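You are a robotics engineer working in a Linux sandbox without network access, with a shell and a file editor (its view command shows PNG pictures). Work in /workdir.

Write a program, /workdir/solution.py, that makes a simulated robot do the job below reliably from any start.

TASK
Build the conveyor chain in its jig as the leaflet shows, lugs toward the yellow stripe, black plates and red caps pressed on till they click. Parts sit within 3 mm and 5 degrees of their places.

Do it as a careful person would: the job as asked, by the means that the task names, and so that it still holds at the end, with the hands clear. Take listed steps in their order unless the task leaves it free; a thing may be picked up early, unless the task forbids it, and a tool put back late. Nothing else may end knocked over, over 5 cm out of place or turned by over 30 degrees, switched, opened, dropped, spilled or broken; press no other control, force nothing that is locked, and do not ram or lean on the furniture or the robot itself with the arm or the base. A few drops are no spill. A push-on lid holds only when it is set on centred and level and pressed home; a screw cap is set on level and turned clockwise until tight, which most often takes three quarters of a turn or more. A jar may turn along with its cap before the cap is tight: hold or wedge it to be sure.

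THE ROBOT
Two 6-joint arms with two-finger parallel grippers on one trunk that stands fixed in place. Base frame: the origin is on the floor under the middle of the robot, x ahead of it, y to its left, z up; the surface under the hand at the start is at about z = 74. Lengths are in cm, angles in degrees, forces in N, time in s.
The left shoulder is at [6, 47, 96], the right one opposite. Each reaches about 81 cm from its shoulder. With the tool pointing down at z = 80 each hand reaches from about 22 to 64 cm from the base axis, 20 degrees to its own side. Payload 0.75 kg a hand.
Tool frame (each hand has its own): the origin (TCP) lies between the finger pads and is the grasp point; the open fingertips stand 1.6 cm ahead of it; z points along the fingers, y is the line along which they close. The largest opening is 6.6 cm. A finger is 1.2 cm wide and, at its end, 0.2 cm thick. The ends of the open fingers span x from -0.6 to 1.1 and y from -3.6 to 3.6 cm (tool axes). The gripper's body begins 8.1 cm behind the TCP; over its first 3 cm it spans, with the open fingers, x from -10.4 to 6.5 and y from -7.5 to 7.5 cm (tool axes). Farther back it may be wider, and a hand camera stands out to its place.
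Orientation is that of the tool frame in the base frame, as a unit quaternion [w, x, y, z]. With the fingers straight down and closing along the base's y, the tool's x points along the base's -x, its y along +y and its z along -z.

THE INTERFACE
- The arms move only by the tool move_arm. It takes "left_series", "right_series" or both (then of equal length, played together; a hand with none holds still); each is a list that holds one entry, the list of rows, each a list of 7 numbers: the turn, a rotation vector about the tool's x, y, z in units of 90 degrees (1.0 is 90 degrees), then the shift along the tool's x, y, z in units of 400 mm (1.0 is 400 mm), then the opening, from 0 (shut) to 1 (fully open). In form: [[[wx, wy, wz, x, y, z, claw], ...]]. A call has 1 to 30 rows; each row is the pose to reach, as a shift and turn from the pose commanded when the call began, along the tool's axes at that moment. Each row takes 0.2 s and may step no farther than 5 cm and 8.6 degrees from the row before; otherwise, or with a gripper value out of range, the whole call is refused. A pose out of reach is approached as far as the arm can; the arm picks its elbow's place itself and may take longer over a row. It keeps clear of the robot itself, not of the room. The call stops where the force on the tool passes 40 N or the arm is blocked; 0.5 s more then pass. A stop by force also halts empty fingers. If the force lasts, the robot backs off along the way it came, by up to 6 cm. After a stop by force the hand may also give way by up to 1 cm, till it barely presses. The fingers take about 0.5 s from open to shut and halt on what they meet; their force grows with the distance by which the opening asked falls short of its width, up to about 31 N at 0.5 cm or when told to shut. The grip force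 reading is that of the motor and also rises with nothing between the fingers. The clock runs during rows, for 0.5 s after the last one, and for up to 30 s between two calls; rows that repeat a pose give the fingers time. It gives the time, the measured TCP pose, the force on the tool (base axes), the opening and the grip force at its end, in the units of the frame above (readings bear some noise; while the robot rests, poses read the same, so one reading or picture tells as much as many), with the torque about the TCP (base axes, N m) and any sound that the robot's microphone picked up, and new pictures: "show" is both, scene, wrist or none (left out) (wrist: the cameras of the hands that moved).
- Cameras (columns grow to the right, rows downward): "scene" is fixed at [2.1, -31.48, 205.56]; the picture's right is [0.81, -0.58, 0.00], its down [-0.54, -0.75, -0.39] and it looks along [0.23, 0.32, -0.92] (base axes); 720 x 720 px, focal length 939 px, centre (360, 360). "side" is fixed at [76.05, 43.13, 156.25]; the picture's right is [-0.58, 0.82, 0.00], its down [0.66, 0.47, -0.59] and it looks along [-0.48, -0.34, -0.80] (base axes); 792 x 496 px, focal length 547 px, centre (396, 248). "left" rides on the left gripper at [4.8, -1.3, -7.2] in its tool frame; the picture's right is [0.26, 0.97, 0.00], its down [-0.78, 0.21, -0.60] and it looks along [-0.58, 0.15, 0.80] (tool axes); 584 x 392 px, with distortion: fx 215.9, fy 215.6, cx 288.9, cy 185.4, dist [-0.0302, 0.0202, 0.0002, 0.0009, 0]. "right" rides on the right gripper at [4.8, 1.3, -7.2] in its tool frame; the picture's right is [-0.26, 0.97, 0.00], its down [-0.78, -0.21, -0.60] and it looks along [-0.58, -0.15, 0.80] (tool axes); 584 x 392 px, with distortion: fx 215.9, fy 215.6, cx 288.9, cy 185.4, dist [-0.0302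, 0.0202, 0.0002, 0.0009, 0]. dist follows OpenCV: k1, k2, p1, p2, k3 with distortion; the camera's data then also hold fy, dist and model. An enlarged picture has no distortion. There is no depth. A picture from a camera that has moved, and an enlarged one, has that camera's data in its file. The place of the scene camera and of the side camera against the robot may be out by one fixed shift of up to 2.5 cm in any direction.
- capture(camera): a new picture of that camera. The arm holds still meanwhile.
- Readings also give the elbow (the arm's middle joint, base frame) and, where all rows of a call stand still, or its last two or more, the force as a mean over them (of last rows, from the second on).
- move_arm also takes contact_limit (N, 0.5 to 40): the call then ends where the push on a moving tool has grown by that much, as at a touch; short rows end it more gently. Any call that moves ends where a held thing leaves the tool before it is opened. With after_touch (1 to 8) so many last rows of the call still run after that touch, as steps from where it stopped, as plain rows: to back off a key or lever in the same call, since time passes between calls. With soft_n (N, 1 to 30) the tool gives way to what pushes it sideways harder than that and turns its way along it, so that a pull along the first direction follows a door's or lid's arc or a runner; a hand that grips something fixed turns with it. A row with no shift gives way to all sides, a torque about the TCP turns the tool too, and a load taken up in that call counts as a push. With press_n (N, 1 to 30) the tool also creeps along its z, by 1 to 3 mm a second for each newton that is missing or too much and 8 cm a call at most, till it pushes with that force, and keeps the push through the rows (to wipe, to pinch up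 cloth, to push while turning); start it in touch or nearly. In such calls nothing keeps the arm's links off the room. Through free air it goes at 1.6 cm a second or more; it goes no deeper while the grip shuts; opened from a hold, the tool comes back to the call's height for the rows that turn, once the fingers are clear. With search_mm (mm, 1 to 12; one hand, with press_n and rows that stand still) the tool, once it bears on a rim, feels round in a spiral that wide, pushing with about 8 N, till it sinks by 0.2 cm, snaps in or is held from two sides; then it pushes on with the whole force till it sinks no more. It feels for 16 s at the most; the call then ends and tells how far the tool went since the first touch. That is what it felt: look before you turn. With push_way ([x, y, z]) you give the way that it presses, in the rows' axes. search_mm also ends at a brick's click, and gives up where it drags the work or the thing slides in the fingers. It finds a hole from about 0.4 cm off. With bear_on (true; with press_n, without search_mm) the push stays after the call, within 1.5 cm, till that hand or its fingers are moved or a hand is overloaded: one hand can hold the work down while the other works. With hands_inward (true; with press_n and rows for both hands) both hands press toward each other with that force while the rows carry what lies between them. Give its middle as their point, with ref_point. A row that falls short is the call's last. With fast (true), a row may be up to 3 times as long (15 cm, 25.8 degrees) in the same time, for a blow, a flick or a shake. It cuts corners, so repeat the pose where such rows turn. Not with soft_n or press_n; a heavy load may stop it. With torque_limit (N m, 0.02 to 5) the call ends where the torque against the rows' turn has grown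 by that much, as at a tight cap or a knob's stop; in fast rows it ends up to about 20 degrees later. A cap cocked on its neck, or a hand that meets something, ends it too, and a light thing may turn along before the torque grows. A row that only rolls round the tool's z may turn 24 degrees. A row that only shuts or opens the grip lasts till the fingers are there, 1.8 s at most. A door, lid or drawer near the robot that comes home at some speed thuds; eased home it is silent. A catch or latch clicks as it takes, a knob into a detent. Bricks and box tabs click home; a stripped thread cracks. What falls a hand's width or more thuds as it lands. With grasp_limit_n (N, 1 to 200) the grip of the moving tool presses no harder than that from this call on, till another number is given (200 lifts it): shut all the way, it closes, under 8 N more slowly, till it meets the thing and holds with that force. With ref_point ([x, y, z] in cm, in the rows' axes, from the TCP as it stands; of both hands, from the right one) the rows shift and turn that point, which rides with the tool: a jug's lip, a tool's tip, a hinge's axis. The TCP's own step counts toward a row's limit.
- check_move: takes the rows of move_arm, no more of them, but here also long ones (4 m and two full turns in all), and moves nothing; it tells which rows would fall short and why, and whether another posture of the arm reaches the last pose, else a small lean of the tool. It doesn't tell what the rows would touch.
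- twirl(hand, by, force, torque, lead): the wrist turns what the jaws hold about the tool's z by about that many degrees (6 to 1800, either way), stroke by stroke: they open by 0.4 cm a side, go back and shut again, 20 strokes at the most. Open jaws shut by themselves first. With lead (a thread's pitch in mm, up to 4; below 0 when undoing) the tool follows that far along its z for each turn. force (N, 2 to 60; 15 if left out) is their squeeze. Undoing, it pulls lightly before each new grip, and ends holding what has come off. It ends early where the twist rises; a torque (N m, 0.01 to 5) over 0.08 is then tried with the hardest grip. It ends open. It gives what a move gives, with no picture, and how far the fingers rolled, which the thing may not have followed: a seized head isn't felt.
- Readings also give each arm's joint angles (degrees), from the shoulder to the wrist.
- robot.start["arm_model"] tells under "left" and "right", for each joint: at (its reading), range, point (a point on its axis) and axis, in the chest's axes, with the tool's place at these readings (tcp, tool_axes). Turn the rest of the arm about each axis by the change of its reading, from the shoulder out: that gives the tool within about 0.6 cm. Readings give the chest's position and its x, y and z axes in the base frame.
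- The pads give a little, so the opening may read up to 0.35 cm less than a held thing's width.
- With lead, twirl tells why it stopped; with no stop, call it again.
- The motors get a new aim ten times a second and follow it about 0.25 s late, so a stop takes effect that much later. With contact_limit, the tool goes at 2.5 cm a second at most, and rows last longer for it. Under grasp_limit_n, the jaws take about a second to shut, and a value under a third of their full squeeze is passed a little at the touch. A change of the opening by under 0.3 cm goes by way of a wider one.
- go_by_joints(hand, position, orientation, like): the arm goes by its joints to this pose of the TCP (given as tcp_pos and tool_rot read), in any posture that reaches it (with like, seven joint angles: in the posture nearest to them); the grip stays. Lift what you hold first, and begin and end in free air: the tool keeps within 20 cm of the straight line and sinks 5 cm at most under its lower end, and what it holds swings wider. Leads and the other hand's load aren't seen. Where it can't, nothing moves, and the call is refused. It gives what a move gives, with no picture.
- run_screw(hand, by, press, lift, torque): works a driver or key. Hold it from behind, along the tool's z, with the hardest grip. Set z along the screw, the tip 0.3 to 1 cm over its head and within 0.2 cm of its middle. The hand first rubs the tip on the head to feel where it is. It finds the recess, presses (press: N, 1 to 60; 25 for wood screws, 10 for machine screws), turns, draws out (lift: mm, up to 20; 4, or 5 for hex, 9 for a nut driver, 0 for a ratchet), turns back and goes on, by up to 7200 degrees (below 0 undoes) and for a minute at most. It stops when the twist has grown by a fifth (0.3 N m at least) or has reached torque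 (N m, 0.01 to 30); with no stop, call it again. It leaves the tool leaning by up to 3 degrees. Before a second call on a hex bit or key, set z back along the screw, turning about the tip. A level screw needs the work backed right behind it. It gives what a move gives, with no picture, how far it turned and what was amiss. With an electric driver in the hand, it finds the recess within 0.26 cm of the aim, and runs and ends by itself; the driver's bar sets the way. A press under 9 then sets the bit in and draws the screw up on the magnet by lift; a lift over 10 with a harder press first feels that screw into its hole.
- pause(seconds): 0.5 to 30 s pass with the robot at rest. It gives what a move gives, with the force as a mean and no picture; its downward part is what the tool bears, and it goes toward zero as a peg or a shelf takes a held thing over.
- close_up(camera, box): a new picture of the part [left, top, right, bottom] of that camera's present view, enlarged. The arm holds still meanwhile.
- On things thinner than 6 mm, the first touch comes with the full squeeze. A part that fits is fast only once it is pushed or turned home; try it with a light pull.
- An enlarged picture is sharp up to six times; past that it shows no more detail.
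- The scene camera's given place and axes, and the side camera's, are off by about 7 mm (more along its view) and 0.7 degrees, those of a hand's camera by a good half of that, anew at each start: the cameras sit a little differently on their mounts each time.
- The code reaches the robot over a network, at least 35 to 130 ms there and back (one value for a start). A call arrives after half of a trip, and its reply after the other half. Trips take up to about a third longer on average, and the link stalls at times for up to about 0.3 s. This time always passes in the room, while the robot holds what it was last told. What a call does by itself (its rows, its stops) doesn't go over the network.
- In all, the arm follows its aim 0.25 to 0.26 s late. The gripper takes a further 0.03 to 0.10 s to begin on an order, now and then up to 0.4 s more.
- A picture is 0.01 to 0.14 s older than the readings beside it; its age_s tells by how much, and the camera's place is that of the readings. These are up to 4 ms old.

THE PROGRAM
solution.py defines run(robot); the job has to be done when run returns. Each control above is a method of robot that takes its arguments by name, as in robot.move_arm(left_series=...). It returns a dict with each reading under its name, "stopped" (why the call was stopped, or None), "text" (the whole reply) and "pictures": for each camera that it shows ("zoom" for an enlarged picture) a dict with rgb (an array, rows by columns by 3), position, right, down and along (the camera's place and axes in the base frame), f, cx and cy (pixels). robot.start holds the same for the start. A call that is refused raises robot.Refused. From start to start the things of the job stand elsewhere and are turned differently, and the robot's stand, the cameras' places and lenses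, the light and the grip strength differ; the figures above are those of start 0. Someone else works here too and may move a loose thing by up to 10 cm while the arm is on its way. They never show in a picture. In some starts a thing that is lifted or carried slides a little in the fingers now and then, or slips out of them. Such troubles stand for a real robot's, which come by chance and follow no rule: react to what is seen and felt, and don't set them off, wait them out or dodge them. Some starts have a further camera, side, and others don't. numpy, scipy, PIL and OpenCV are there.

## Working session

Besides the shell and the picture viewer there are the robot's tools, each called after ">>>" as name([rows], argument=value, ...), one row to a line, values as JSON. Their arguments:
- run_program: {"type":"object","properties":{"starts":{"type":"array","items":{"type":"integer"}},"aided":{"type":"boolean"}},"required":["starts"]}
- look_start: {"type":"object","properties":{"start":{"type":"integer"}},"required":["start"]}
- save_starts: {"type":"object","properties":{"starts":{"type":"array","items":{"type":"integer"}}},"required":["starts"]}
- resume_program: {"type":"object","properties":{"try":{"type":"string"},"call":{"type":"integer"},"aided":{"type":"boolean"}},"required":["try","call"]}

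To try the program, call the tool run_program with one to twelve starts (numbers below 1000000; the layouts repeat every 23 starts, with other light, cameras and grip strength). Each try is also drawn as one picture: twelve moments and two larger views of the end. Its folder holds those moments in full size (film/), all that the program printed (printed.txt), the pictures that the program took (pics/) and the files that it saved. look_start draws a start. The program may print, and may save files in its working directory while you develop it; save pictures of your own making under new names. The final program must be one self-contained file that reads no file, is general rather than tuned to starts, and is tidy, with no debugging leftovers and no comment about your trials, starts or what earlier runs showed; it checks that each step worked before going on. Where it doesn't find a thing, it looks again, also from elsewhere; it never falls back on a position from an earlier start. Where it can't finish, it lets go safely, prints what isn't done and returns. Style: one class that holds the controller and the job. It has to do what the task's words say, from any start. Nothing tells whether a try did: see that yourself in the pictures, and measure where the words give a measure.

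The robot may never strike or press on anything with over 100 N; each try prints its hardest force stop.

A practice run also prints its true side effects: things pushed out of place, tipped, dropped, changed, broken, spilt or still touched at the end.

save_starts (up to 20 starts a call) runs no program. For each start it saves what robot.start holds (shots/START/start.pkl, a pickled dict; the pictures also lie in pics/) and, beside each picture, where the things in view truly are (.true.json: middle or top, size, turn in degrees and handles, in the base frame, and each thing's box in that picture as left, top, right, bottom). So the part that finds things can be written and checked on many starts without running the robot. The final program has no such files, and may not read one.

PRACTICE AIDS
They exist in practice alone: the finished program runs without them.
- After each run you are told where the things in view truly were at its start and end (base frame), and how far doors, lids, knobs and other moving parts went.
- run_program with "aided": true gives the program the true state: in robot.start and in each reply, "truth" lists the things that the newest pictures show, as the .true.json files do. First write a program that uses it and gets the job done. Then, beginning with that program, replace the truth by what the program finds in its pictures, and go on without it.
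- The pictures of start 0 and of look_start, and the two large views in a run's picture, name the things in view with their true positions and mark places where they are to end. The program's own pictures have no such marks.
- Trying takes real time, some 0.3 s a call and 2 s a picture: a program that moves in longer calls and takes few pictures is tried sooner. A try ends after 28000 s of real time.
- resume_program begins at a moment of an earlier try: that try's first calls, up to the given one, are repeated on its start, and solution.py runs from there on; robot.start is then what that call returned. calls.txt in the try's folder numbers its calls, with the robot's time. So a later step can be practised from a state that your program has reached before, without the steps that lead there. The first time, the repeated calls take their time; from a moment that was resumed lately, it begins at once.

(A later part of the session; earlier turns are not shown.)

>>> run_program(starts=[207,209,211,213,215,216,218,220,222,223,224,225], aided=true)

```text
start 207: the program ran to its end; ended at 1145 s after 822 calls; force stops 0; side effects: none; picture: runs/037_start207/film.png
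truly, at the start (base frame, cm): pin link middle [53.6, 12.6, 76.1], turned -33.0 degrees; lug plate middle [35.9, -24.3, 76.4], turned -100.0 degrees; pin link middle [25.2, 14.3, 76.1], turned 56.0 degrees; lug plate middle [43.3, -25.7, 76.4], turned -103.0 degrees; bush link middle [31.3, 41.1, 75.2], turned -93.0 degrees; bush link middle [30.5, 30.4, 75.2], turned -94.0 degrees; bush link middle [24.2, 38.0, 75.2], turned -80.0 degrees; white chain roller middle [34.1, -13.8, 74.8], turned -100.0 degrees; white chain roller middle [49.0, 19.2, 74.8], turned -102.0 degrees; white chain roller middle [30.9, -8.3, 74.8], turned 50.0 degrees; white chain roller middle [35.5, 17.4, 74.8], turned 45.0 degrees; white chain roller middle [52.6, -28.6, 74.8], turned -93.0 degrees; white chain roller middle [26.2, -2.1, 74.8], turned 130.0 degrees; red pin cap middle [30.3, 5.8, 74.6], turned -44.0 degrees; red pin cap middle [53.8, -23.6, 74.6], turned -129.0 degrees; red pin cap middle [24.8, -36.3, 74.6], turned -121.0 degrees
truly, at the end (base frame, cm): pin link middle [42.2, -0.4, 77.7], turned 90.0 degrees; lug plate middle [42.7, 9.7, 79.4], turned -90.0 degrees; pin link middle [42.2, 9.7, 77.7], turned -90.0 degrees; lug plate middle [42.7, -0.4, 79.4], turned -90.0 degrees; bush link middle [42.2, -5.5, 77.2], turned 90.0 degrees; bush link middle [42.2, 14.8, 77.2], turned 90.0 degrees; bush link middle [42.2, 4.6, 77.2], turned 90.0 degrees; white chain roller middle [42.2, -3.0, 77.2], turned 169.0 degrees; white chain roller middle [42.2, 12.3, 77.2], turned 166.0 degrees; white chain roller middle [42.2, 2.1, 77.2], turned 120.0 degrees; white chain roller middle [42.2, 17.3, 77.2], turned 135.0 degrees; white chain roller middle [42.2, -8.1, 77.2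], turned -63.0 degrees; white chain roller middle [42.2, 7.2, 77.2], turned -142.0 degrees; red pin cap middle [42.2, 12.3, 79.5], turned 65.0 degrees; red pin cap middle [42.2, 2.1, 79.5], turned -160.0 degrees; red pin cap middle [42.2, -3.0, 79.5], turned 128.0 degrees
built 20 calls 822 sim 1145 real 1848 cpu 106

start 209: the program ran to its end; ended at 1012 s after 739 calls; force stops 1, the hardest at 40 N; side effects: none; picture: runs/037_start209/film.png
truly, at the start (base frame, cm): pin link middle [54.3, 5.6, 76.1], turned -150.0 degrees; lug plate middle [46.2, -18.5, 75.4], turned 32.0 degrees; pin link middle [34.6, 13.9, 76.1], turned -75.0 degrees; lug plate middle [30.4, -9.3, 75.0], turned 2.0 degrees; bush link middle [36.1, 49.2, 75.2], turned -91.0 degrees; bush link middle [35.4, 39.5, 75.2], turned -122.0 degrees; bush link middle [28.2, 46.8, 75.2], turned -67.0 degrees; white chain roller middle [35.8, 1.1, 74.8], turned 161.0 degrees; white chain roller middle [26.1, 13.8, 74.8], turned -144.0 degrees; white chain roller middle [32.9, -25.6, 74.8], turned 37.0 degrees; white chain roller middle [23.8, 26.1, 74.8], turned -81.0 degrees; white chain roller middle [26.1, 19.4, 74.8], turned 144.0 degrees; white chain roller middle [62.0, -23.4, 74.8], turned 86.0 degrees; red pin cap middle [40.5, -30.3, 74.6], turned 157.0 degrees; red pin cap middle [26.0, -0.3, 74.6], turned -45.0 degrees; red pin cap middle [50.4, 0.1, 74.6], turned -152.0 degrees
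truly, at the end (base frame, cm): pin link middle [42.2, 4.6, 77.7], turned -90.0 degrees; lug plate middle [42.7, 4.6, 79.4], turned -90.0 degrees; pin link middle [42.2, 14.8, 77.7], turned 90.0 degrees; lug plate middle [42.7, 14.7, 79.4], turned -90.0 degrees; bush link middle [42.2, 19.8, 77.2], turned -90.0 degrees; bush link middle [42.2, -0.5, 77.2], turned 90.0 degrees; bush link middle [42.2, 9.7, 77.2], turned 90.0 degrees; white chain roller middle [42.1, 7.1, 77.2], turned 150.0 degrees; white chain roller middle [42.2, 12.2, 77.2], turned -16.0 degrees; white chain roller middle [42.2, 2.0, 77.2], turned -134.0 degrees; white chain roller middle [42.2, 17.3, 77.2], turned -16.0 degrees; white chain roller middle [42.2, 22.4, 77.2], turned -126.0 degrees; white chain roller middle [42.2, -3.1, 77.2], turned 116.0 degrees; red pin cap middle [42.2, 2.0, 79.5], turned -14.0 degrees; red pin cap middle [42.2, 17.3, 79.5], turned 5.0 degrees; red pin cap middle [42.2, 12.2, 79.5], turned -82.0 degrees
Recovering: stopped in row 1 (left hand): the force on the tool passed its limit at 40 N (the readings are from after the stop); the commanded pose is now the measured one.
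built 20 calls 739 sim 1012 real 1724 cpu 144

start 211: the program ran to its end; ended at 1254 s after 854 calls; force stops 1, the hardest at 40 N; side effects: none; picture: runs/037_start211/film.png
truly, at the start (base frame, cm): pin link middle [39.0, 10.6, 76.1], turned -120.0 degrees; lug plate middle [35.0, -16.3, 75.2], turned -56.0 degrees; pin link middle [56.1, -11.0, 76.1], turned -176.0 degrees; lug plate middle [46.3, -22.0, 76.4], turned -84.0 degrees; bush link middle [39.3, 42.4, 75.2], turned -91.0 degrees; bush link middle [38.5, 25.0, 75.2], turned -82.0 degrees; bush link middle [33.3, 34.8, 75.2], turned -94.0 degrees; white chain roller middle [40.8, -3.2, 74.8], turned 152.0 degrees; white chain roller middle [45.3, -34.3, 74.8], turned 155.0 degrees; white chain roller middle [31.4, -1.7, 74.8], turned -20.0 degrees; white chain roller middle [36.0, -35.6, 74.8], turned -163.0 degrees; white chain roller middle [33.2, 19.7, 74.8], turned 39.0 degrees; white chain roller middle [61.6, -30.9, 74.8], turned 36.0 degrees; red pin cap middle [40.4, -35.7, 74.6], turned -17.0 degrees; red pin cap middle [26.4, -27.3, 74.6], turned 45.0 degrees; red pin cap middle [39.6, 2.4, 74.6], turned -39.0 degrees
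truly, at the end (base frame, cm): pin link middle [47.2, 9.7, 77.7], turned -90.0 degrees; lug plate middle [47.7, 9.7, 79.4], turned -90.0 degrees; pin link middle [47.2, -0.4, 77.7], turned 90.0 degrees; lug plate middle [47.7, -0.4, 79.4], turned -90.0 degrees; bush link middle [47.2, 14.8, 77.2], turned 90.0 degrees; bush link middle [47.2, -5.5, 77.2], turned 90.0 degrees; bush link middle [47.2, 4.6, 77.2], turned 90.0 degrees; white chain roller middle [47.2, 7.2, 77.2], turned 165.0 degrees; white chain roller middle [47.1, 2.1, 77.2], turned 105.0 degrees; white chain roller middle [47.2, 12.3, 77.2], turned 13.0 degrees; white chain roller middle [47.2, -3.0, 77.2], turned 89.0 degrees; white chain roller middle [47.2, 17.4, 77.2], turned -110.0 degrees; white chain roller middle [47.2, -8.1, 77.2], turned 66.0 degrees; red pin cap middle [47.2, -3.0, 79.5], turned -90.0 degrees; red pin cap middle [47.2, 2.1, 79.5], turned -105.0 degrees; red pin cap middle [47.2, 12.3, 79.5], turned 28.0 degrees
Recovering: the bush link slipped out of the fingers.
Recovering: stopped in row 1 (left hand): the force on the tool passed its limit at 40 N (the readings are from after the stop); the commanded pose is now the measured one.
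Recovering: the jig was not made out.
Recovering: the black plate was lost from sight.
built 20 calls 854 sim 1254 real 2163 cpu 208

start 213: the program ran to its end; ended at 1351 s after 873 calls; force stops 0; side effects: none; picture: runs/037_start213/film.png
truly, at the start (base frame, cm): pin link middle [67.1, 45.0, 76.1], turned -152.0 degrees; lug plate middle [46.9, -20.3, 76.4], turned -75.0 degrees; pin link middle [30.5, 25.0, 76.1], turned -41.0 degrees; lug plate middle [60.0, -15.6, 75.3], turned -152.0 degrees; bush link middle [40.5, 52.7, 75.2], turned -126.0 degrees; bush link middle [39.6, 28.0, 75.2], turned -110.0 degrees; bush link middle [31.2, 39.6, 75.2], turned -107.0 degrees; white chain roller middle [33.8, -9.8, 74.8], turned -158.0 degrees; white chain roller middle [53.5, -29.5, 74.8], turned 52.0 degrees; white chain roller middle [60.3, -8.3, 74.8], turned 118.0 degrees; white chain roller middle [40.8, -6.8, 74.8], turned 76.0 degrees; white chain roller middle [59.3, 2.3, 74.8], turned 160.0 degrees; white chain roller middle [34.3, 12.3, 74.8], turned -66.0 degrees; red pin cap middle [28.1, -13.1, 74.6], turned -108.0 degrees; red pin cap middle [30.5, -25.7, 74.6], turned 60.0 degrees; red pin cap middle [53.4, -9.4, 74.6], turned -30.0 degrees
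truly, at the end (base frame, cm): pin link middle [47.2, 4.6, 77.7], turned -90.0 degrees; lug plate middle [47.7, 14.7, 79.4], turned -90.0 degrees; pin link middle [47.2, 14.7, 77.7], turned -90.0 degrees; lug plate middle [47.7, 4.6, 79.4], turned -90.0 degrees; bush link middle [47.2, 19.8, 77.2], turned -90.0 degrees; bush link middle [47.2, -0.5, 77.2], turned 90.0 degrees; bush link middle [47.2, 9.6, 77.2], turned 90.0 degrees; white chain roller middle [47.2, 17.3, 77.2], turned 165.0 degrees; white chain roller middle [47.1, 2.0, 77.2], turned 11.0 degrees; white chain roller middle [47.2, 7.1, 77.2], turned 126.0 degrees; white chain roller middle [47.2, 12.1, 77.2], turned 144.0 degrees; white chain roller middle [47.2, -3.0, 77.2], turned -153.0 degrees; white chain roller middle [47.2, 22.4, 77.2], turned -39.0 degrees; red pin cap middle [47.2, 12.2, 79.5], turned 0.0 degrees; red pin cap middle [47.2, 2.0, 79.5], turned -93.0 degrees; red pin cap middle [47.2, 7.1, 79.5], turned 16.0 degrees
Recovering: the roller was lost from sight.
built 20 calls 873 sim 1351 real 2229 cpu 199

start 215: the program ran to its end; ended at 1371 s after 865 calls; force stops 1, the hardest at 40 N; side effects: none; picture: runs/037_start215/film.png
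truly, at the start (base frame, cm): pin link middle [48.5, 53.6, 76.1], turned 47.0 degrees; lug plate middle [34.6, -20.5, 75.4], turned 66.0 degrees; pin link middle [52.4, 4.2, 76.1], turned 137.0 degrees; lug plate middle [44.8, -17.3, 76.4], turned -74.0 degrees; bush link middle [31.1, 49.4, 75.2], turned -97.0 degrees; bush link middle [23.8, 26.6, 75.2], turned -104.0 degrees; bush link middle [32.9, 36.7, 75.2], turned -91.0 degrees; white chain roller middle [33.2, 16.5, 74.8], turned -144.0 degrees; white chain roller middle [32.1, 9.3, 74.8], turned -55.0 degrees; white chain roller middle [33.9, 0.3, 74.8], turned -122.0 degrees; white chain roller middle [28.0, -11.8, 74.8], turned -66.0 degrees; white chain roller middle [61.4, -16.6, 74.8], turned -97.0 degrees; white chain roller middle [51.0, -7.9, 74.8], turned 83.0 degrees; red pin cap middle [53.8, -29.9, 74.6], turned 9.0 degrees; red pin cap middle [54.0, -18.3, 74.6], turned 141.0 degrees; red pin cap middle [26.6, 18.3, 74.6], turned -161.0 degrees
truly, at the end (base frame, cm): pin link middle [42.2, 14.7, 77.7], turned -90.0 degrees; lug plate middle [34.6, -20.5, 75.4], turned 66.0 degrees; pin link middle [42.2, 4.6, 77.7], turned 90.0 degrees; lug plate middle [44.8, -17.3, 76.4], turned -74.0 degrees; bush link middle [42.2, 19.8, 77.2], turned -90.0 degrees; bush link middle [42.2, -0.5, 77.2], turned 90.0 degrees; bush link middle [42.2, 9.6, 77.2], turned 90.0 degrees; white chain roller middle [42.2, 22.4, 77.2], turned -133.0 degrees; white chain roller middle [42.2, 17.3, 77.2], turned 58.0 degrees; white chain roller middle [42.2, 12.2, 77.2], turned 169.0 degrees; white chain roller middle [42.2, 7.1, 77.2], turned 6.0 degrees; white chain roller middle [42.2, -3.0, 77.2], turned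 -145.0 degrees; white chain roller middle [42.1, 2.0, 77.2], turned 95.0 degrees; red pin cap middle [53.8, -29.9, 74.6], turned 9.0 degrees; red pin cap middle [54.0, -18.3, 74.6], turned 141.0 degrees; red pin cap middle [26.6, 18.3, 74.6], turned -161.0 degrees
Recovering: the black plate has slid in the fingers.
Recovering: stopped in row 1 (left hand): the force on the tool passed its limit at 40 N (the readings are from after the stop); the commanded pose is now the measured one.
Recovering: the black plate has slid in the fingers.
Recovering: the black plate has slid in the fingers.
Recovering: the black plate has slid in the fingers.
Recovering: the black plate has slid in the fingers.
Recovering: the black plate has slid in the fingers.
Recovering: the black plate has slid in the fingers.
Recovering: the black plate has slid in the fingers.
Recovering: the black plate has slid in the fingers.
Recovering: the black plate has slid in the fingers.
Recovering: the black plate has slid in the fingers.
Recovering: the black plate has slid in the fingers.
Recovering: the black plate has slid in the fingers.
Recovering: the black plate has slid in the fingers.
Not done. Still to be fitted: 2 x black plate, 2 x lug plate, 4 x cap
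built 12 calls 865 sim 1371 real 2156 cpu 324

start 216: the program ran to its end; ended at 1132 s after 782 calls; force stops 0; side effects: none; picture: runs/037_start216/film.png
truly, at the start (base frame, cm): pin link middle [21.0, 23.7, 76.1], turned 110.0 degrees; lug plate middle [37.2, -19.3, 76.4], turned -90.0 degrees; pin link middle [48.0, 27.8, 76.1], turned -128.0 degrees; lug plate middle [47.5, -2.8, 75.0], turned -14.0 degrees; bush link middle [27.7, 45.9, 75.2], turned -131.0 degrees; bush link middle [27.5, 24.2, 75.2], turned -71.0 degrees; bush link middle [20.5, 38.0, 75.2], turned -72.0 degrees; white chain roller middle [26.3, 3.7, 74.8], turned -109.0 degrees; white chain roller middle [46.2, 6.4, 74.8], turned 8.0 degrees; white chain roller middle [26.6, -33.4, 74.8], turned 9.0 degrees; white chain roller middle [48.8, 16.5, 74.8], turned 18.0 degrees; white chain roller middle [27.2, 10.9, 74.8], turned -121.0 degrees; white chain roller middle [36.1, -32.3, 74.8], turned 179.0 degrees; red pin cap middle [21.9, -19.8, 74.6], turned 177.0 degrees; red pin cap middle [44.7, -10.9, 74.6], turned -132.0 degrees; red pin cap middle [42.3, -28.7, 74.6], turned 1.0 degrees
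truly, at the end (base frame, cm): pin link middle [37.2, 4.6, 77.7], turned 90.0 degrees; lug plate middle [37.7, 4.6, 79.4], turned -90.0 degrees; pin link middle [37.2, 14.7, 77.7], turned -90.0 degrees; lug plate middle [37.7, 14.7, 79.4], turned -90.0 degrees; bush link middle [37.2, 19.8, 77.2], turned -91.0 degrees; bush link middle [37.2, 9.7, 77.2], turned 90.0 degrees; bush link middle [37.2, -0.5, 77.2], turned 90.0 degrees; white chain roller middle [37.2, 12.2, 77.2], turned 81.0 degrees; white chain roller middle [37.2, 7.2, 77.2], turned -1.0 degrees; white chain roller middle [37.2, -3.0, 77.2], turned -120.0 degrees; white chain roller middle [37.2, 22.3, 77.2], turned 146.0 degrees; white chain roller middle [37.1, 17.3, 77.2], turned 150.0 degrees; white chain roller middle [37.2, 2.0, 77.2], turned 11.0 degrees; red pin cap middle [37.2, 2.1, 79.5], turned 66.0 degrees; red pin cap middle [37.2, 12.2, 79.5], turned -179.0 degrees; red pin cap middle [37.2, 7.1, 79.5], turned 137.0 degrees
Recovering: the roller was not made out in the fingers.
built 20 calls 782 sim 1132 real 1959 cpu 166

start 218: the program ran to its end; ended at 1108 s after 805 calls; force stops 0; side effects: none; picture: runs/037_start218/film.png
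truly, at the start (base frame, cm): pin link middle [53.4, 23.5, 76.1], turned 34.0 degrees; lug plate middle [51.7, -24.3, 76.4], turned -97.0 degrees; pin link middle [36.0, -18.2, 76.1], turned -37.0 degrees; lug plate middle [64.3, -25.9, 75.4], turned -27.0 degrees; bush link middle [31.6, 47.3, 75.2], turned -101.0 degrees; bush link middle [31.5, 23.3, 75.2], turned -104.0 degrees; bush link middle [24.1, 39.3, 75.2], turned -82.0 degrees; white chain roller middle [32.2, -25.9, 74.8], turned -145.0 degrees; white chain roller middle [51.2, -15.1, 74.8], turned -121.0 degrees; white chain roller middle [25.8, 2.6, 74.8], turned 166.0 degrees; white chain roller middle [31.8, -4.0, 74.8], turned 89.0 degrees; white chain roller middle [32.8, -33.4, 74.8], turned 12.0 degrees; white chain roller middle [27.2, 8.5, 74.8], turned -127.0 degrees; red pin cap middle [51.4, 1.5, 74.6], turned 24.0 degrees; red pin cap middle [56.8, -7.0, 74.6], turned 62.0 degrees; red pin cap middle [46.4, -38.5, 74.6], turned 0.0 degrees
truly, at the end (base frame, cm): pin link middle [42.2, 9.8, 77.7], turned 90.0 degrees; lug plate middle [42.7, 9.7, 79.4], turned -90.0 degrees; pin link middle [42.2, -0.4, 77.7], turned 90.0 degrees; lug plate middle [42.7, -0.4, 79.4], turned -90.0 degrees; bush link middle [42.2, 14.8, 77.2], turned 90.0 degrees; bush link middle [42.2, -5.5, 77.2], turned 90.0 degrees; bush link middle [42.2, 4.7, 77.2], turned 90.0 degrees; white chain roller middle [42.2, -3.0, 77.2], turned 82.0 degrees; white chain roller middle [42.2, 2.1, 77.2], turned -133.0 degrees; white chain roller middle [42.2, 12.3, 77.2], turned -102.0 degrees; white chain roller middle [42.2, 7.1, 77.2], turned 120.0 degrees; white chain roller middle [42.2, -8.0, 77.2], turned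 -180.0 degrees; white chain roller middle [42.2, 17.4, 77.2], turned 14.0 degrees; red pin cap middle [42.2, 12.3, 79.5], turned 113.0 degrees; red pin cap middle [42.2, 7.2, 79.5], turned 66.0 degrees; red pin cap middle [42.2, -3.0, 79.5], turned -91.0 degrees
built 20 calls 805 sim 1108 real 1801 cpu 130

start 220: the program ran to its end; ended at 1328 s after 873 calls; force stops 0; side effects: none; picture: runs/037_start220/film.png
truly, at the start (base frame, cm): pin link middle [59.9, 21.5, 76.1], turned -172.0 degrees; lug plate middle [48.1, -25.1, 76.4], turned -84.0 degrees; pin link middle [35.3, -15.3, 76.1], turned 103.0 degrees; lug plate middle [55.6, -24.4, 76.4], turned -87.0 degrees; bush link middle [36.4, 40.4, 75.2], turned -97.0 degrees; bush link middle [41.8, 22.4, 75.2], turned -130.0 degrees; bush link middle [31.5, 33.9, 75.2], turned -82.0 degrees; white chain roller middle [28.0, -6.1, 74.8], turned 149.0 degrees; white chain roller middle [58.2, -6.1, 74.8], turned -126.0 degrees; white chain roller middle [35.6, 2.2, 74.8], turned 107.0 degrees; white chain roller middle [64.0, -10.9, 74.8], turned 167.0 degrees; white chain roller middle [32.1, 11.1, 74.8], turned -104.0 degrees; white chain roller middle [53.9, 11.6, 74.8], turned 108.0 degrees; red pin cap middle [33.1, -24.9, 74.6], turned 89.0 degrees; red pin cap middle [53.6, -11.8, 74.6], turned -79.0 degrees; red pin cap middle [55.5, 5.5, 74.6], turned -98.0 degrees
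truly, at the end (base frame, cm): pin link middle [47.2, 9.7, 77.7], turned -90.0 degrees; lug plate middle [47.7, 9.7, 79.4], turned -90.0 degrees; pin link middle [47.2, -0.4, 77.7], turned -90.0 degrees; lug plate middle [47.7, -0.4, 79.4], turned -90.0 degrees; bush link middle [47.2, 14.8, 77.2], turned 90.0 degrees; bush link middle [47.2, -5.5, 77.2], turned 90.0 degrees; bush link middle [47.2, 4.6, 77.2], turned 90.0 degrees; white chain roller middle [47.1, 2.1, 77.2], turned -161.0 degrees; white chain roller middle [47.2, -3.0, 77.2], turned -136.0 degrees; white chain roller middle [47.2, 12.3, 77.2], turned 136.0 degrees; white chain roller middle [47.2, -8.1, 77.2], turned -139.0 degrees; white chain roller middle [47.2, 17.3, 77.2], turned 105.0 degrees; white chain roller middle [47.2, 7.2, 77.2], turned 96.0 degrees; red pin cap middle [47.2, 2.1, 79.5], turned -163.0 degrees; red pin cap middle [47.2, 7.2, 79.5], turned -111.0 degrees; red pin cap middle [47.2, 12.3, 79.5], turned -169.0 degrees
Recovering: the black plate was lost from sight.
built 20 calls 873 sim 1328 real 2233 cpu 175

start 222: the program ran to its end; ended at 159 s after 123 calls; force stops 0; side effects: none; picture: runs/037_start222/film.png
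truly, at the start (base frame, cm): pin link middle [62.8, 44.2, 76.1], turned 95.0 degrees; lug plate middle [44.6, -21.7, 75.2], turned -107.0 degrees; pin link middle [60.6, 4.1, 76.1], turned -73.0 degrees; lug plate middle [49.2, -36.0, 75.2], turned 56.0 degrees; bush link middle [40.7, 45.2, 75.2], turned -105.0 degrees; bush link middle [36.5, 35.8, 75.2], turned -112.0 degrees; bush link middle [30.3, 31.0, 75.2], turned -76.0 degrees; white chain roller middle [32.8, 6.2, 74.8], turned 3.0 degrees; white chain roller middle [30.2, 10.9, 74.8], turned 87.0 degrees; white chain roller middle [33.3, -33.3, 74.8], turned -54.0 degrees; white chain roller middle [54.6, 16.6, 74.8], turned 50.0 degrees; white chain roller middle [38.0, 8.5, 74.8], turned 152.0 degrees; white chain roller middle [34.7, 18.8, 74.8], turned -81.0 degrees; red pin cap middle [40.1, 2.2, 74.6], turned 95.0 degrees; red pin cap middle [60.7, -7.4, 74.6], turned 57.0 degrees; red pin cap middle [33.1, -8.2, 74.6], turned 123.0 degrees
truly, at the end (base frame, cm): pin link middle [47.2, 9.7, 77.7], turned 90.0 degrees; lug plate middle [44.6, -21.7, 75.2], turned -107.0 degrees; pin link middle [65.0, -2.1, 76.1], turned -71.0 degrees; lug plate middle [49.2, -36.0, 75.2], turned 56.0 degrees; bush link middle [40.7, 45.2, 75.2], turned -105.0 degrees; bush link middle [36.5, 35.8, 75.2], turned -112.0 degrees; bush link middle [30.3, 31.0, 75.2], turned -76.0 degrees; white chain roller middle [32.8, 6.2, 74.8], turned 3.0 degrees; white chain roller middle [30.2, 10.9, 74.8], turned 87.0 degrees; white chain roller middle [33.3, -33.3, 74.8], turned -54.0 degrees; white chain roller middle [54.6, 16.6, 74.8], turned 50.0 degrees; white chain roller middle [38.0, 8.5, 74.8], turned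 152.0 degrees; white chain roller middle [34.7, 18.8, 74.8], turned -81.0 degrees; red pin cap middle [40.1, 2.2, 74.6], turned 95.0 degrees; red pin cap middle [60.7, -7.4, 74.6], turned 57.0 degrees; red pin cap middle [33.1, -8.2, 74.6], turned 123.0 degrees
Not done. Still to be fitted: 1 x pin link, 3 x bush link, 6 x roller, 3 x black plate, 2 x lug plate, 4 x cap
built 1 calls 123 sim 159 real 240 cpu 48

start 223: the program ran to its end; ended at 1443 s after 933 calls; force stops 0; side effects: none; picture: runs/037_start223/film.png
truly, at the start (base frame, cm): pin link middle [27.7, 5.6, 76.1], turned -32.0 degrees; lug plate middle [43.6, -18.5, 75.4], turned -5.0 degrees; pin link middle [50.8, 20.6, 76.1], turned 84.0 degrees; lug plate middle [54.7, -16.0, 76.4], turned -83.0 degrees; bush link middle [32.3, 52.1, 75.2], turned -82.0 degrees; bush link middle [24.9, 24.1, 75.2], turned -117.0 degrees; bush link middle [30.8, 36.4, 75.2], turned -88.0 degrees; white chain roller middle [34.7, 15.4, 74.8], turned 141.0 degrees; white chain roller middle [35.8, -17.7, 74.8], turned -29.0 degrees; white chain roller middle [48.6, 4.6, 74.8], turned -91.0 degrees; white chain roller middle [31.9, 27.4, 74.8], turned 140.0 degrees; white chain roller middle [43.9, -31.1, 74.8], turned 70.0 degrees; white chain roller middle [33.9, -32.7, 74.8], turned 0.0 degrees; red pin cap middle [30.9, -7.3, 74.6], turned 140.0 degrees; red pin cap middle [30.7, -1.3, 74.6], turned -96.0 degrees; red pin cap middle [48.6, 13.4, 74.6], turned -10.0 degrees
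truly, at the end (base frame, cm): pin link middle [42.2, 4.6, 77.7], turned 90.0 degrees; lug plate middle [42.7, 14.7, 79.4], turned -90.0 degrees; pin link middle [42.2, 14.7, 77.7], turned -90.0 degrees; lug plate middle [42.7, 4.6, 79.4], turned -90.0 degrees; bush link middle [42.2, -0.5, 77.2], turned 90.0 degrees; bush link middle [42.2, 9.6, 77.2], turned 90.0 degrees; bush link middle [42.2, 19.8, 77.2], turned -90.0 degrees; white chain roller middle [42.1, 17.3, 77.2], turned -4.0 degrees; white chain roller middle [42.2, 7.1, 77.2], turned 64.0 degrees; white chain roller middle [42.2, 12.2, 77.2], turned -65.0 degrees; white chain roller middle [42.2, 22.3, 77.2], turned -128.0 degrees; white chain roller middle [42.2, 2.0, 77.2], turned -158.0 degrees; white chain roller middle [42.2, -3.1, 77.2], turned -127.0 degrees; red pin cap middle [42.2, 7.1, 79.5], turned -169.0 degrees; red pin cap middle [42.2, 12.2, 79.5], turned -85.0 degrees; red pin cap middle [42.2, 17.3, 79.5], turned -99.0 degrees
Recovering: the bush link has slid in the fingers.
Recovering: stopped in row 7 (left hand): the held thing left the tool; the commanded pose is now the measured one.
Recovering: the black plate slipped out of the fingers.
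built 20 calls 933 sim 1443 real 2427 cpu 282

start 224: the program ran to its end; ended at 1561 s after 962 calls; force stops 0; side effects: none; picture: runs/037_start224/film.png
truly, at the start (base frame, cm): pin link middle [58.2, 17.9, 76.1], turned 66.0 degrees; lug plate middle [42.2, -24.9, 75.4], turned -2.0 degrees; pin link middle [29.3, 11.2, 76.1], turned 92.0 degrees; lug plate middle [64.0, -33.6, 75.0], turned 51.0 degrees; bush link middle [36.1, 46.3, 75.2], turned -85.0 degrees; bush link middle [35.8, 19.5, 75.2], turned -63.0 degrees; bush link middle [32.6, 29.8, 75.2], turned -76.0 degrees; white chain roller middle [35.5, -12.6, 74.8], turned -177.0 degrees; white chain roller middle [46.5, -37.6, 74.8], turned 8.0 degrees; white chain roller middle [41.0, -38.0, 74.8], turned 165.0 degrees; white chain roller middle [58.1, -0.5, 74.8], turned 139.0 degrees; white chain roller middle [29.4, -21.0, 74.8], turned 110.0 degrees; white chain roller middle [63.2, -10.3, 74.8], turned 21.0 degrees; red pin cap middle [40.4, 1.9, 74.6], turned -38.0 degrees; red pin cap middle [37.2, 7.0, 74.6], turned -50.0 degrees; red pin cap middle [38.2, 10.7, 74.6], turned 91.0 degrees
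truly, at the end (base frame, cm): pin link middle [47.2, -0.4, 77.7], turned 90.0 degrees; lug plate middle [47.7, 9.7, 79.4], turned -90.0 degrees; pin link middle [47.2, 9.7, 77.7], turned -90.0 degrees; lug plate middle [47.7, -0.4, 79.4], turned -90.0 degrees; bush link middle [47.2, -5.5, 77.2], turned 90.0 degrees; bush link middle [47.2, 4.7, 77.2], turned 90.0 degrees; bush link middle [47.2, 14.8, 77.2], turned 90.0 degrees; white chain roller middle [47.2, 17.4, 77.2], turned 110.0 degrees; white chain roller middle [47.2, 7.2, 77.2], turned 130.0 degrees; white chain roller middle [47.2, 2.1, 77.2], turned 115.0 degrees; white chain roller middle [47.2, -8.1, 77.2], turned -165.0 degrees; white chain roller middle [47.2, 12.3, 77.2], turned 15.0 degrees; white chain roller middle [47.2, -3.0, 77.2], turned 4.0 degrees; red pin cap middle [47.2, 2.1, 79.5], turned -34.0 degrees; red pin cap middle [47.2, 7.2, 79.5], turned -70.0 degrees; red pin cap middle [47.2, 12.3, 79.5], turned -163.0 degrees
Recovering: the bush link was not made out in the fingers.
Recovering: the bush link slipped out of the fingers.
Recovering: the roller was lost from sight.
built 20 calls 962 sim 1561 real 2543 cpu 298

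start 225: the program ran to its end; ended at 1387 s after 1000 calls; force stops 0; side effects: none; picture: runs/037_start225/film.png
truly, at the start (base frame, cm): pin link middle [53.7, 16.8, 76.1], turned -67.0 degrees; lug plate middle [59.7, -21.2, 75.0], turned 82.0 degrees; pin link middle [54.5, 7.0, 76.1], turned 107.0 degrees; lug plate middle [36.3, -16.0, 75.2], turned -94.0 degrees; bush link middle [27.5, 50.1, 75.2], turned -115.0 degrees; bush link middle [25.7, 28.7, 75.2], turned -106.0 degrees; bush link middle [24.8, 39.9, 75.2], turned -59.0 degrees; white chain roller middle [28.5, 17.2, 74.8], turned 37.0 degrees; white chain roller middle [38.1, -29.1, 74.8], turned 134.0 degrees; white chain roller middle [28.0, -15.8, 74.8], turned 5.0 degrees; white chain roller middle [52.7, 26.3, 74.8], turned 92.0 degrees; white chain roller middle [35.1, 22.0, 74.8], turned -13.0 degrees; white chain roller middle [34.6, 11.8, 74.8], turned -83.0 degrees; red pin cap middle [24.4, 6.3, 74.6], turned 83.0 degrees; red pin cap middle [52.8, -8.9, 74.6], turned -63.0 degrees; red pin cap middle [48.4, -8.1, 74.6], turned -48.0 degrees
truly, at the end (base frame, cm): pin link middle [42.2, 14.7, 77.7], turned -90.0 degrees; lug plate middle [59.7, -21.2, 75.0], turned 82.0 degrees; pin link middle [42.2, 4.6, 77.7], turned 90.0 degrees; lug plate middle [36.3, -16.0, 75.2], turned -94.0 degrees; bush link middle [42.2, 19.8, 77.2], turned -90.0 degrees; bush link middle [42.2, -0.5, 77.2], turned 90.0 degrees; bush link middle [42.2, 9.7, 77.2], turned 90.0 degrees; white chain roller middle [42.2, 12.2, 77.2], turned -91.0 degrees; white chain roller middle [42.2, -3.0, 77.2], turned 22.0 degrees; white chain roller middle [42.2, 2.0, 77.2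], turned -113.0 degrees; white chain roller middle [42.2, 22.4, 77.2], turned -138.0 degrees; white chain roller middle [42.2, 17.3, 77.2], turned -145.0 degrees; white chain roller middle [42.2, 7.2, 77.2], turned -94.0 degrees; red pin cap middle [24.4, 6.3, 74.6], turned 83.0 degrees; red pin cap middle [52.8, -8.9, 74.6], turned -63.0 degrees; red pin cap middle [48.4, -8.1, 74.6], turned -48.0 degrees
Recovering: the black plate was not made out in the fingers.
Not done. Still to be fitted: 1 x black plate, 2 x lug plate, 4 x cap
built 13 calls 1000 sim 1387 real 2371 cpu 473
```

```bash
cd /workdir; wc -l src/*; W=400 ./sq 037:215 | head -40
```

```text
   25 src/00_head.py
   67 src/10_geom.py
  122 src/20_shape.py
  140 src/30_parts.py
  186 src/40_fit.py
   90 src/45_search.py
  128 src/50_arm.py
  118 src/55_kinds.py
  254 src/60_class.py
  161 src/65_scan.py
   78 src/70_plan.py
  254 src/75_handle.py
  133 src/80_job.py
 1756 total
start215: [2363242] | K2 l526 !538:K has slid in fingers! l546 !557:stopped in row 1 (left hand): forc! l560 !573:K has slid in fingers! l583 !596:K has slid in fingers! l606 !619:K has slid in fingers! l629 !644:K has slid in fingers! l654 !669:K has slid in fingers! l679 !692:K has slid in fingers! l702 !715:K has slid in fingers! l725 !738:K has slid in fingers! l748 !761:K has slid in fingers!
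```

```bash
cd /workdir; cat src/75_handle.py
```

```text
    # ------------------------------------------------------------ handling a part

    def reach_down(self, plan):
        """Lowers the fingers to the part, over which the hand stands."""
        arm, part, grasp = plan.arm, plan.part, plan.grasp
        tool = part.pose @ plan.turn @ grasp.tool
        back = unit(UP - tool[:3, 1] * tool[2, 1])
        top = min(carry(part.pose, part.kind.corners)[:, 2].max() - tool[2, 3] + FINGERTIP, 3) + 0.5
        fingers, around = carry(tool, hand_points(FULL_OPENING, grasp.width)[0][:18]), self.obstacles(part)
        rise = max(top, 1.8)
        while rise < 6 and clearance(fingers + back * rise, around).min() < 0.3:
            rise += 0.5
        self.settle(arm, shifted(tool, back * rise), 0.25)
        if not self.sight(arm, part):
            raise RuntimeError(f"the {part.kind.name} was lost from sight")
        tool = part.pose @ plan.turn @ grasp.tool
        part.misses.append(tool)
        self.set_opening(arm, plan.opening)
        self.settle(arm, shifted(tool, back * max(top, 1.2)), 0.1)
        self.land(arm, shifted(tool, -UP * 0.25 * grasp.flush), True, back)
        if true_tool(arm)[2, 3] > tool[2, 3] + 0.5:
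            raise RuntimeError(f"the fingers did not get down to the {part.kind.name}")

    def drag(self, plan):
        """Swings or pulls a plate that cannot be gripped by one of its holes, into the open and toward the arm."""
        arm, part = plan.arm, plan.part
        self.reach_down(plan)
        pivot, hole = carry(part.pose @ plan.turn, [(x, 0, 0) for x in ENDS])
        moves = [nudged(np.eye(4), np.r_[0, 0, angle, 0, 0, 0], pivot) for angle in (-0.7, -0.3, 0.3, 0.7)]
        moves.append(pose((hole - pivot) * (0.6, 0.6, 0)))
        ways = np.linspace(hole, [carry(move, hole) for move in moves], 6)
        walls = [solid for solid in self.obstacles(part) if solid[1][:, 2].max() > TABLE + SHEET + 0.05]
        costs = norm(ways[-1] - arm.shoulder, axis=1) + 10 * np.exp(-2 * clearance(ways - UP, walls)).sum(0)
        self.move(arm, shifted(true_tool(arm), ways[-1, costs.argmin()] - hole), 0.5, 1.5)
        part.pose, part.misses = moves[costs.argmin()] @ part.pose, []
        self.check_trays(arm, hole)

    def pick(self, plan):
        arm, part, grasp = plan.arm, plan.part, plan.grasp
        self.reach_down(plan)
        before = true_tool(arm)
        self.set_opening(arm, 0)
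        if abs(arm.width + 0.15 - grasp.width) > 0.35 or arm.width < 0.03:
            self.set_opening(arm, plan.opening)
            raise RuntimeError(f"the fingers missed the {part.kind.name}")
        part.grip = inv(before) @ part.pose @ plan.turn
        part.grip[1, 3] = inv(grasp.tool)[1, 3]
        arm.held, part.grasp = part, grasp
        self.move(arm, shifted(before, UP * 2.5))
        self.look_at_held(arm)

    def watch_held(self, arm, picture):
        """Measures how the held part sits in the fingers."""
        part, tool = arm.held, true_tool(arm)
        shape, guess = part.kind.shape, tool @ part.grip
        hiders, tips = solids_at(fingers_shape(arm.width), tool), carry(tool, UP)
        doubt = spread(2 if part.kind.radius > 2 else 1, 0.12)
        found = fit(shape, guess, [picture], doubt, 10, hiders, tips)
        for swing in (0, -10, 10, -20, 20, -35, 35):
            if found.score < 0.55:
                start = nudged(guess, np.r_[tool[:3, 1] * np.radians(swing), 0, 0, 0], tips)
                start = slide(shape, start, picture, 40, hiders, (-8, 0, 8))
                start = fit(shape, start, [picture], doubt * 9, 20, hiders).pose
                found = better(found, fit(shape, start, [picture], doubt, 8, hiders))
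        if found.score < 0.4:
            raise RuntimeError(f"the {part.kind.name} was not made out in the fingers")
        part.grip = inv(tool) @ found.pose

    def check_grip(self, arm):
        """Refuses a grip in which the part has turned or slid too far to be set in."""
        grip, grasp = arm.held.grip, arm.held.grasp
        lean, twist = np.degrees(np.arccos(-grip[2, 2])), abs(grip[1, 2]) * max(grasp.width, 3)
        slid = carry(inv(grip), UP * FINGERTIP) - carry(grasp.tool, UP * FINGERTIP)
        if lean > 40 or twist > 0.6 or slid[2] > (0.22 if grasp.flush else 0.65):
            raise RuntimeError(f"the {arm.held.kind.name} has slid in the fingers")

    def look_at_held(self, arm):
        self.watch_held(arm, self.look(arm, carry(true_tool(arm) @ arm.held.grip, arm.held.kind.corners), 1.5))

    def let_go(self, arm, slack=0.9):
        part, arm.held = arm.held, None
        part.pose, part.misses = true_tool(arm) @ part.grip, []
        self.set_opening(arm, arm.width + slack)

    def set_down(self, arm, goal):
        """Lowers the held part until it stands on the table, and lets go."""
        part = arm.held
        part.misses.append(goal @ inv(part.grip))
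        self.travel(arm, shifted(goal @ inv(part.grip), UP * 3.5))
        with suppress(RuntimeError):
            self.look_at_held(arm)
        tool = goal @ inv(part.grip)
        if norm(gap(tool, part.misses[-1])[:3]) > 0.2:
            raise RuntimeError(f"the {part.kind.name} has turned in the fingers")
        self.settle(arm, shifted(tool, UP * 1.5), 0.25, 2)
        for rise in (0.7, -0.15):
            self.land(arm, shifted(tool, UP * rise), touches=True)
            if true_tool(arm)[2, 3] > tool[2, 3] + rise + 0.3:
                break
        self.let_go(arm, 1.4)
        part.pose = goal
        if tilt_of(goal) > 8:
            self.look_for(arm, part)

    def put_aside(self, arm):
        """Sets the held part down at a free spot nearby, as level as the hand can."""
        part = arm.held
        spots, near = self.free_spots(part)
        stands = np.array([nearly_level(part, lean) for lean in (25, 32, 39, 46)])
        tools = spots[:, None, None] @ part.kind.turns[:, None] @ stands @ inv(part.grip)
        costs = self.strain(arm, tools) + 0.01 * norm(joints_for(arm, tools) - arm.joints, axis=-1)
        costs += near[:, None, None] + [0.1 * tilt_of(stand) for stand in stands] + shunned(part, tools)
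        best = np.argsort(costs.min((1, 2)))[:40]
        tools, costs = tools[best], costs[best]
        costs += [self.crowding(part, some, [arm.width] * len(stands), 1.4) for some in tools]
        while costs.min() < 50 and not self.reaches(arm, tools[least_at(costs)]):
            costs[least_at(costs)[0]] += 50
        self.set_down(arm, tools[least_at(costs)] @ part.grip)

    def look_at_seat(self, arm, seat, height):
        points = carry(self.jig @ seat.pose, seat.kind.corners)
        return self.look(arm, [points, points + UP * (height - seat.kind.level)], 5.5 - 0.9 * seat.kind.radius)

    def watch_seat(self, arm, seat, height):
        """Looks at a seat and at the part held over it; gives how far the part is below that height."""
        picture = self.look_at_seat(arm, seat, height)
        self.watch_held(arm, picture)
        if not self.locate(arm, picture) and not self.look_at_jig(arm):
            raise RuntimeError("the jig was not made out")
        return height - self.held_height(arm, seat)

    def over_seat(self, arm, seat, turned, height):
        """The pose of the hand at which its part is right over the seat, at a height from the jig's top."""
        self.check_grip(arm)
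        return shifted(self.jig @ seat.pose @ turned @ inv(arm.held.grip), UP * (height - seat.kind.level))

    def line_up(self, arm, seat, turned, height):
        for _ in range(4):
            self.settle(arm, self.over_seat(arm, seat, turned, height), 0.1)
            self.watch_seat(arm, seat, height)
            if norm(gap(self.over_seat(arm, seat, turned, height), true_tool(arm)) * [2, 2, 2, 1, 1, 0.4]) < 0.15:
                return

    def held_height(self, arm, seat):
        """How high over the jig's top the higher end of the held part is."""
        return ends_of(seat, inv(self.jig) @ true_tool(arm) @ arm.held.grip)[:, 2].max()

    def enter(self, arm, seat, turned, entry):
        """Gets the held part over the top of a pin, post or bush, or over a pocket's rim."""
        pocket = seat.kind is PIN_LINK
        dbg('  ', STATE.pop('att', 0))
        for aside in FEELERS:
            goal = self.over_seat(arm, seat, turned, entry - (0.35 if pocket else 0.2))
            # A link that is on its pin already can only swing about it to find the post.
            step = np.r_[0, 0, aside[0] / PITCH, 0, 0, 0] if entry == POST_TOP else np.r_[0, 0, 0, aside]
            self.land(arm, nudged(goal, step, goal[:3, 3]), touches=True)
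            depth = 0
            if not pocket:
                self.bear(arm, 3)
                depth = self.watch_seat(arm, seat, entry)
            if depth < 0.25 and not self.clicked:
                dbg('MORE %.2f' % depth)
                self.rub(arm)
                depth = self.watch_seat(arm, seat, entry)
            dbg('ENTRY', seat.kind.name, seat.joints, entry, STATE.__setitem__('att', STATE.get('att', -1) + 1) or STATE['att'], 'h=%.2f' % (entry - depth), fg(gap(inv(self.jig) @ true_tool(arm) @ arm.held.grip, seat.pose @ turned)), 'click' * self.clicked)
            if self.clicked or depth > (0.1 if pocket else 0.22):
                return
            self.settle(arm, self.over_seat(arm, seat, turned, entry + 0.3), 0.1, 2)
        raise RuntimeError(f"the {seat.kind.name} did not go on")

    def press_home(self, arm, seat):
        """Pushes the held part down until it lies on the one below it, or clicks."""
        kind = seat.kind
        depth = kind.level - self.held_height(arm, seat)
        for push in (5, 9, 12) if kind.clicks else (2, 3, 4):
            self.move(arm, shifted(true_tool(arm), UP * depth), 0.7, push)
            depth = self.watch_seat(arm, seat, kind.level)
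            dbg('PUSH', push, 'h=%.2f' % (kind.level - depth), 'click' * self.clicked)
            if self.clicked if kind.clicks else depth > -0.25:
                break

    def shows(self, arm, seat):
        """Tells whether a picture shows a part at home in the seat."""
        picture = self.look_at_seat(arm, seat, seat.kind.level)
        self.locate(arm, picture, seat)
        shrunk = [(planes + (0, 0, 0, 0.09), corners) for planes, corners in solids_at(self.assembly(), self.jig)]
        found = fit(seat.kind.shape, self.jig @ seat.pose, [picture], spread(0.3, 0.02), 4, self.in_hand(arm) + shrunk)
        dbg('SEATED', seat.kind.name, seat.joints, '%.2f' % found.score, found.count, 'click' * self.clicked)
        return found.count > 50 and found.score > seat.kind.proof

    def leave(self, arm):
        """Lets go of a part in the jig and lifts the hand off it."""
        with suppress(RuntimeError):
            self.move(arm, true_tool(arm))
        self.placed = arm, arm.held
        self.let_go(arm)
        self.move(arm, shifted(true_tool(arm), UP * 3.5))

    def tamp(self, arm, seat, part):
        """Presses a part that is seen on its pins with the shut fingertips; tells whether it bore the push."""
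        part.pose = shifted(self.jig @ seat.pose, UP * 0.2)
        if not (self.look_at_jig(arm) and self.sight(arm, part)):
            return False
        aside = np.abs(ends_of(seat, inv(self.jig @ seat.pose) @ part.pose)) - np.abs(ends_of(seat, np.eye(4)))
        dbg('NOTE tamp', np.abs(aside).max(0))
        if (np.abs(aside) > (0.3, 0.3, 0.7)).any():
            return False
        self.set_opening(arm, 0)
        tool = true_tool(arm)
        tip = carry(tool, (np.clip(-4 * tool[2, 0], -0.45, 0.45), 0, FINGERTIP))
        tool = shifted(tool, carry(self.jig @ seat.pose, UP * seat.kind.height) - tip)
        self.settle(arm, shifted(tool, UP * 1.6), 0.1)
        self.land(arm, tool, touches=True)
        for _ in range(5):
            if not self.clicked:
                self.bear(arm, 4)
        pressing = true_tool(arm)
        self.move(arm, shifted(pressing, UP * 3.5))
        self.set_opening(arm, FULL_OPENING)
        dbg('NOTE tamped %.2f' % (pressing[2, 3] - tool[2, 3]), self.clicked)
        return abs(pressing[2, 3] - tool[2, 3]) < 0.4

    def shows_from_above(self, arm, seat):
        self.hover(arm, (self.jig @ seat.pose)[:2, 3], 11, -40 * arm.sign)
        return self.look_at_jig(arm) and self.shows(arm, seat)

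    def check_seat(self, seat):
        """Counts the part that was left in the jig as built if it is at home; one that should click may need a push."""
        arm, part = self.placed
        self.set_opening(arm, FULL_OPENING)
        home = self.shows(arm, seat)
        if not seat.kind.clicks:
            home = home or self.shows_from_above(arm, seat)
        elif not (home and self.clicked):
            pressed = self.tamp(arm, seat, part)
            home = self.clicked or (pressed and self.shows(arm, seat))
        self.placed, self.clicked = None, False
        if home:
            self.loose = [thing for thing in self.loose if thing is not part]
            self.built.append(seat)

    def insert(self, arm, seat, turned):
        """Lowers the held part into its seat and lets go."""
        self.travel(arm, self.over_seat(arm, seat, turned, seat.entries[0] + 2))
        self.look_at_jig(arm)
        self.watch_seat(arm, seat, seat.entries[0] + 2)
        self.line_up(arm, seat, turned, seat.entries[0] + 0.4)
        self.clicked = False
        for entry in seat.entries:
            if self.held_height(arm, seat) > entry - 0.25:
                self.enter(arm, seat, turned, entry)
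        self.press_home(arm, seat)
        self.leave(arm)
```

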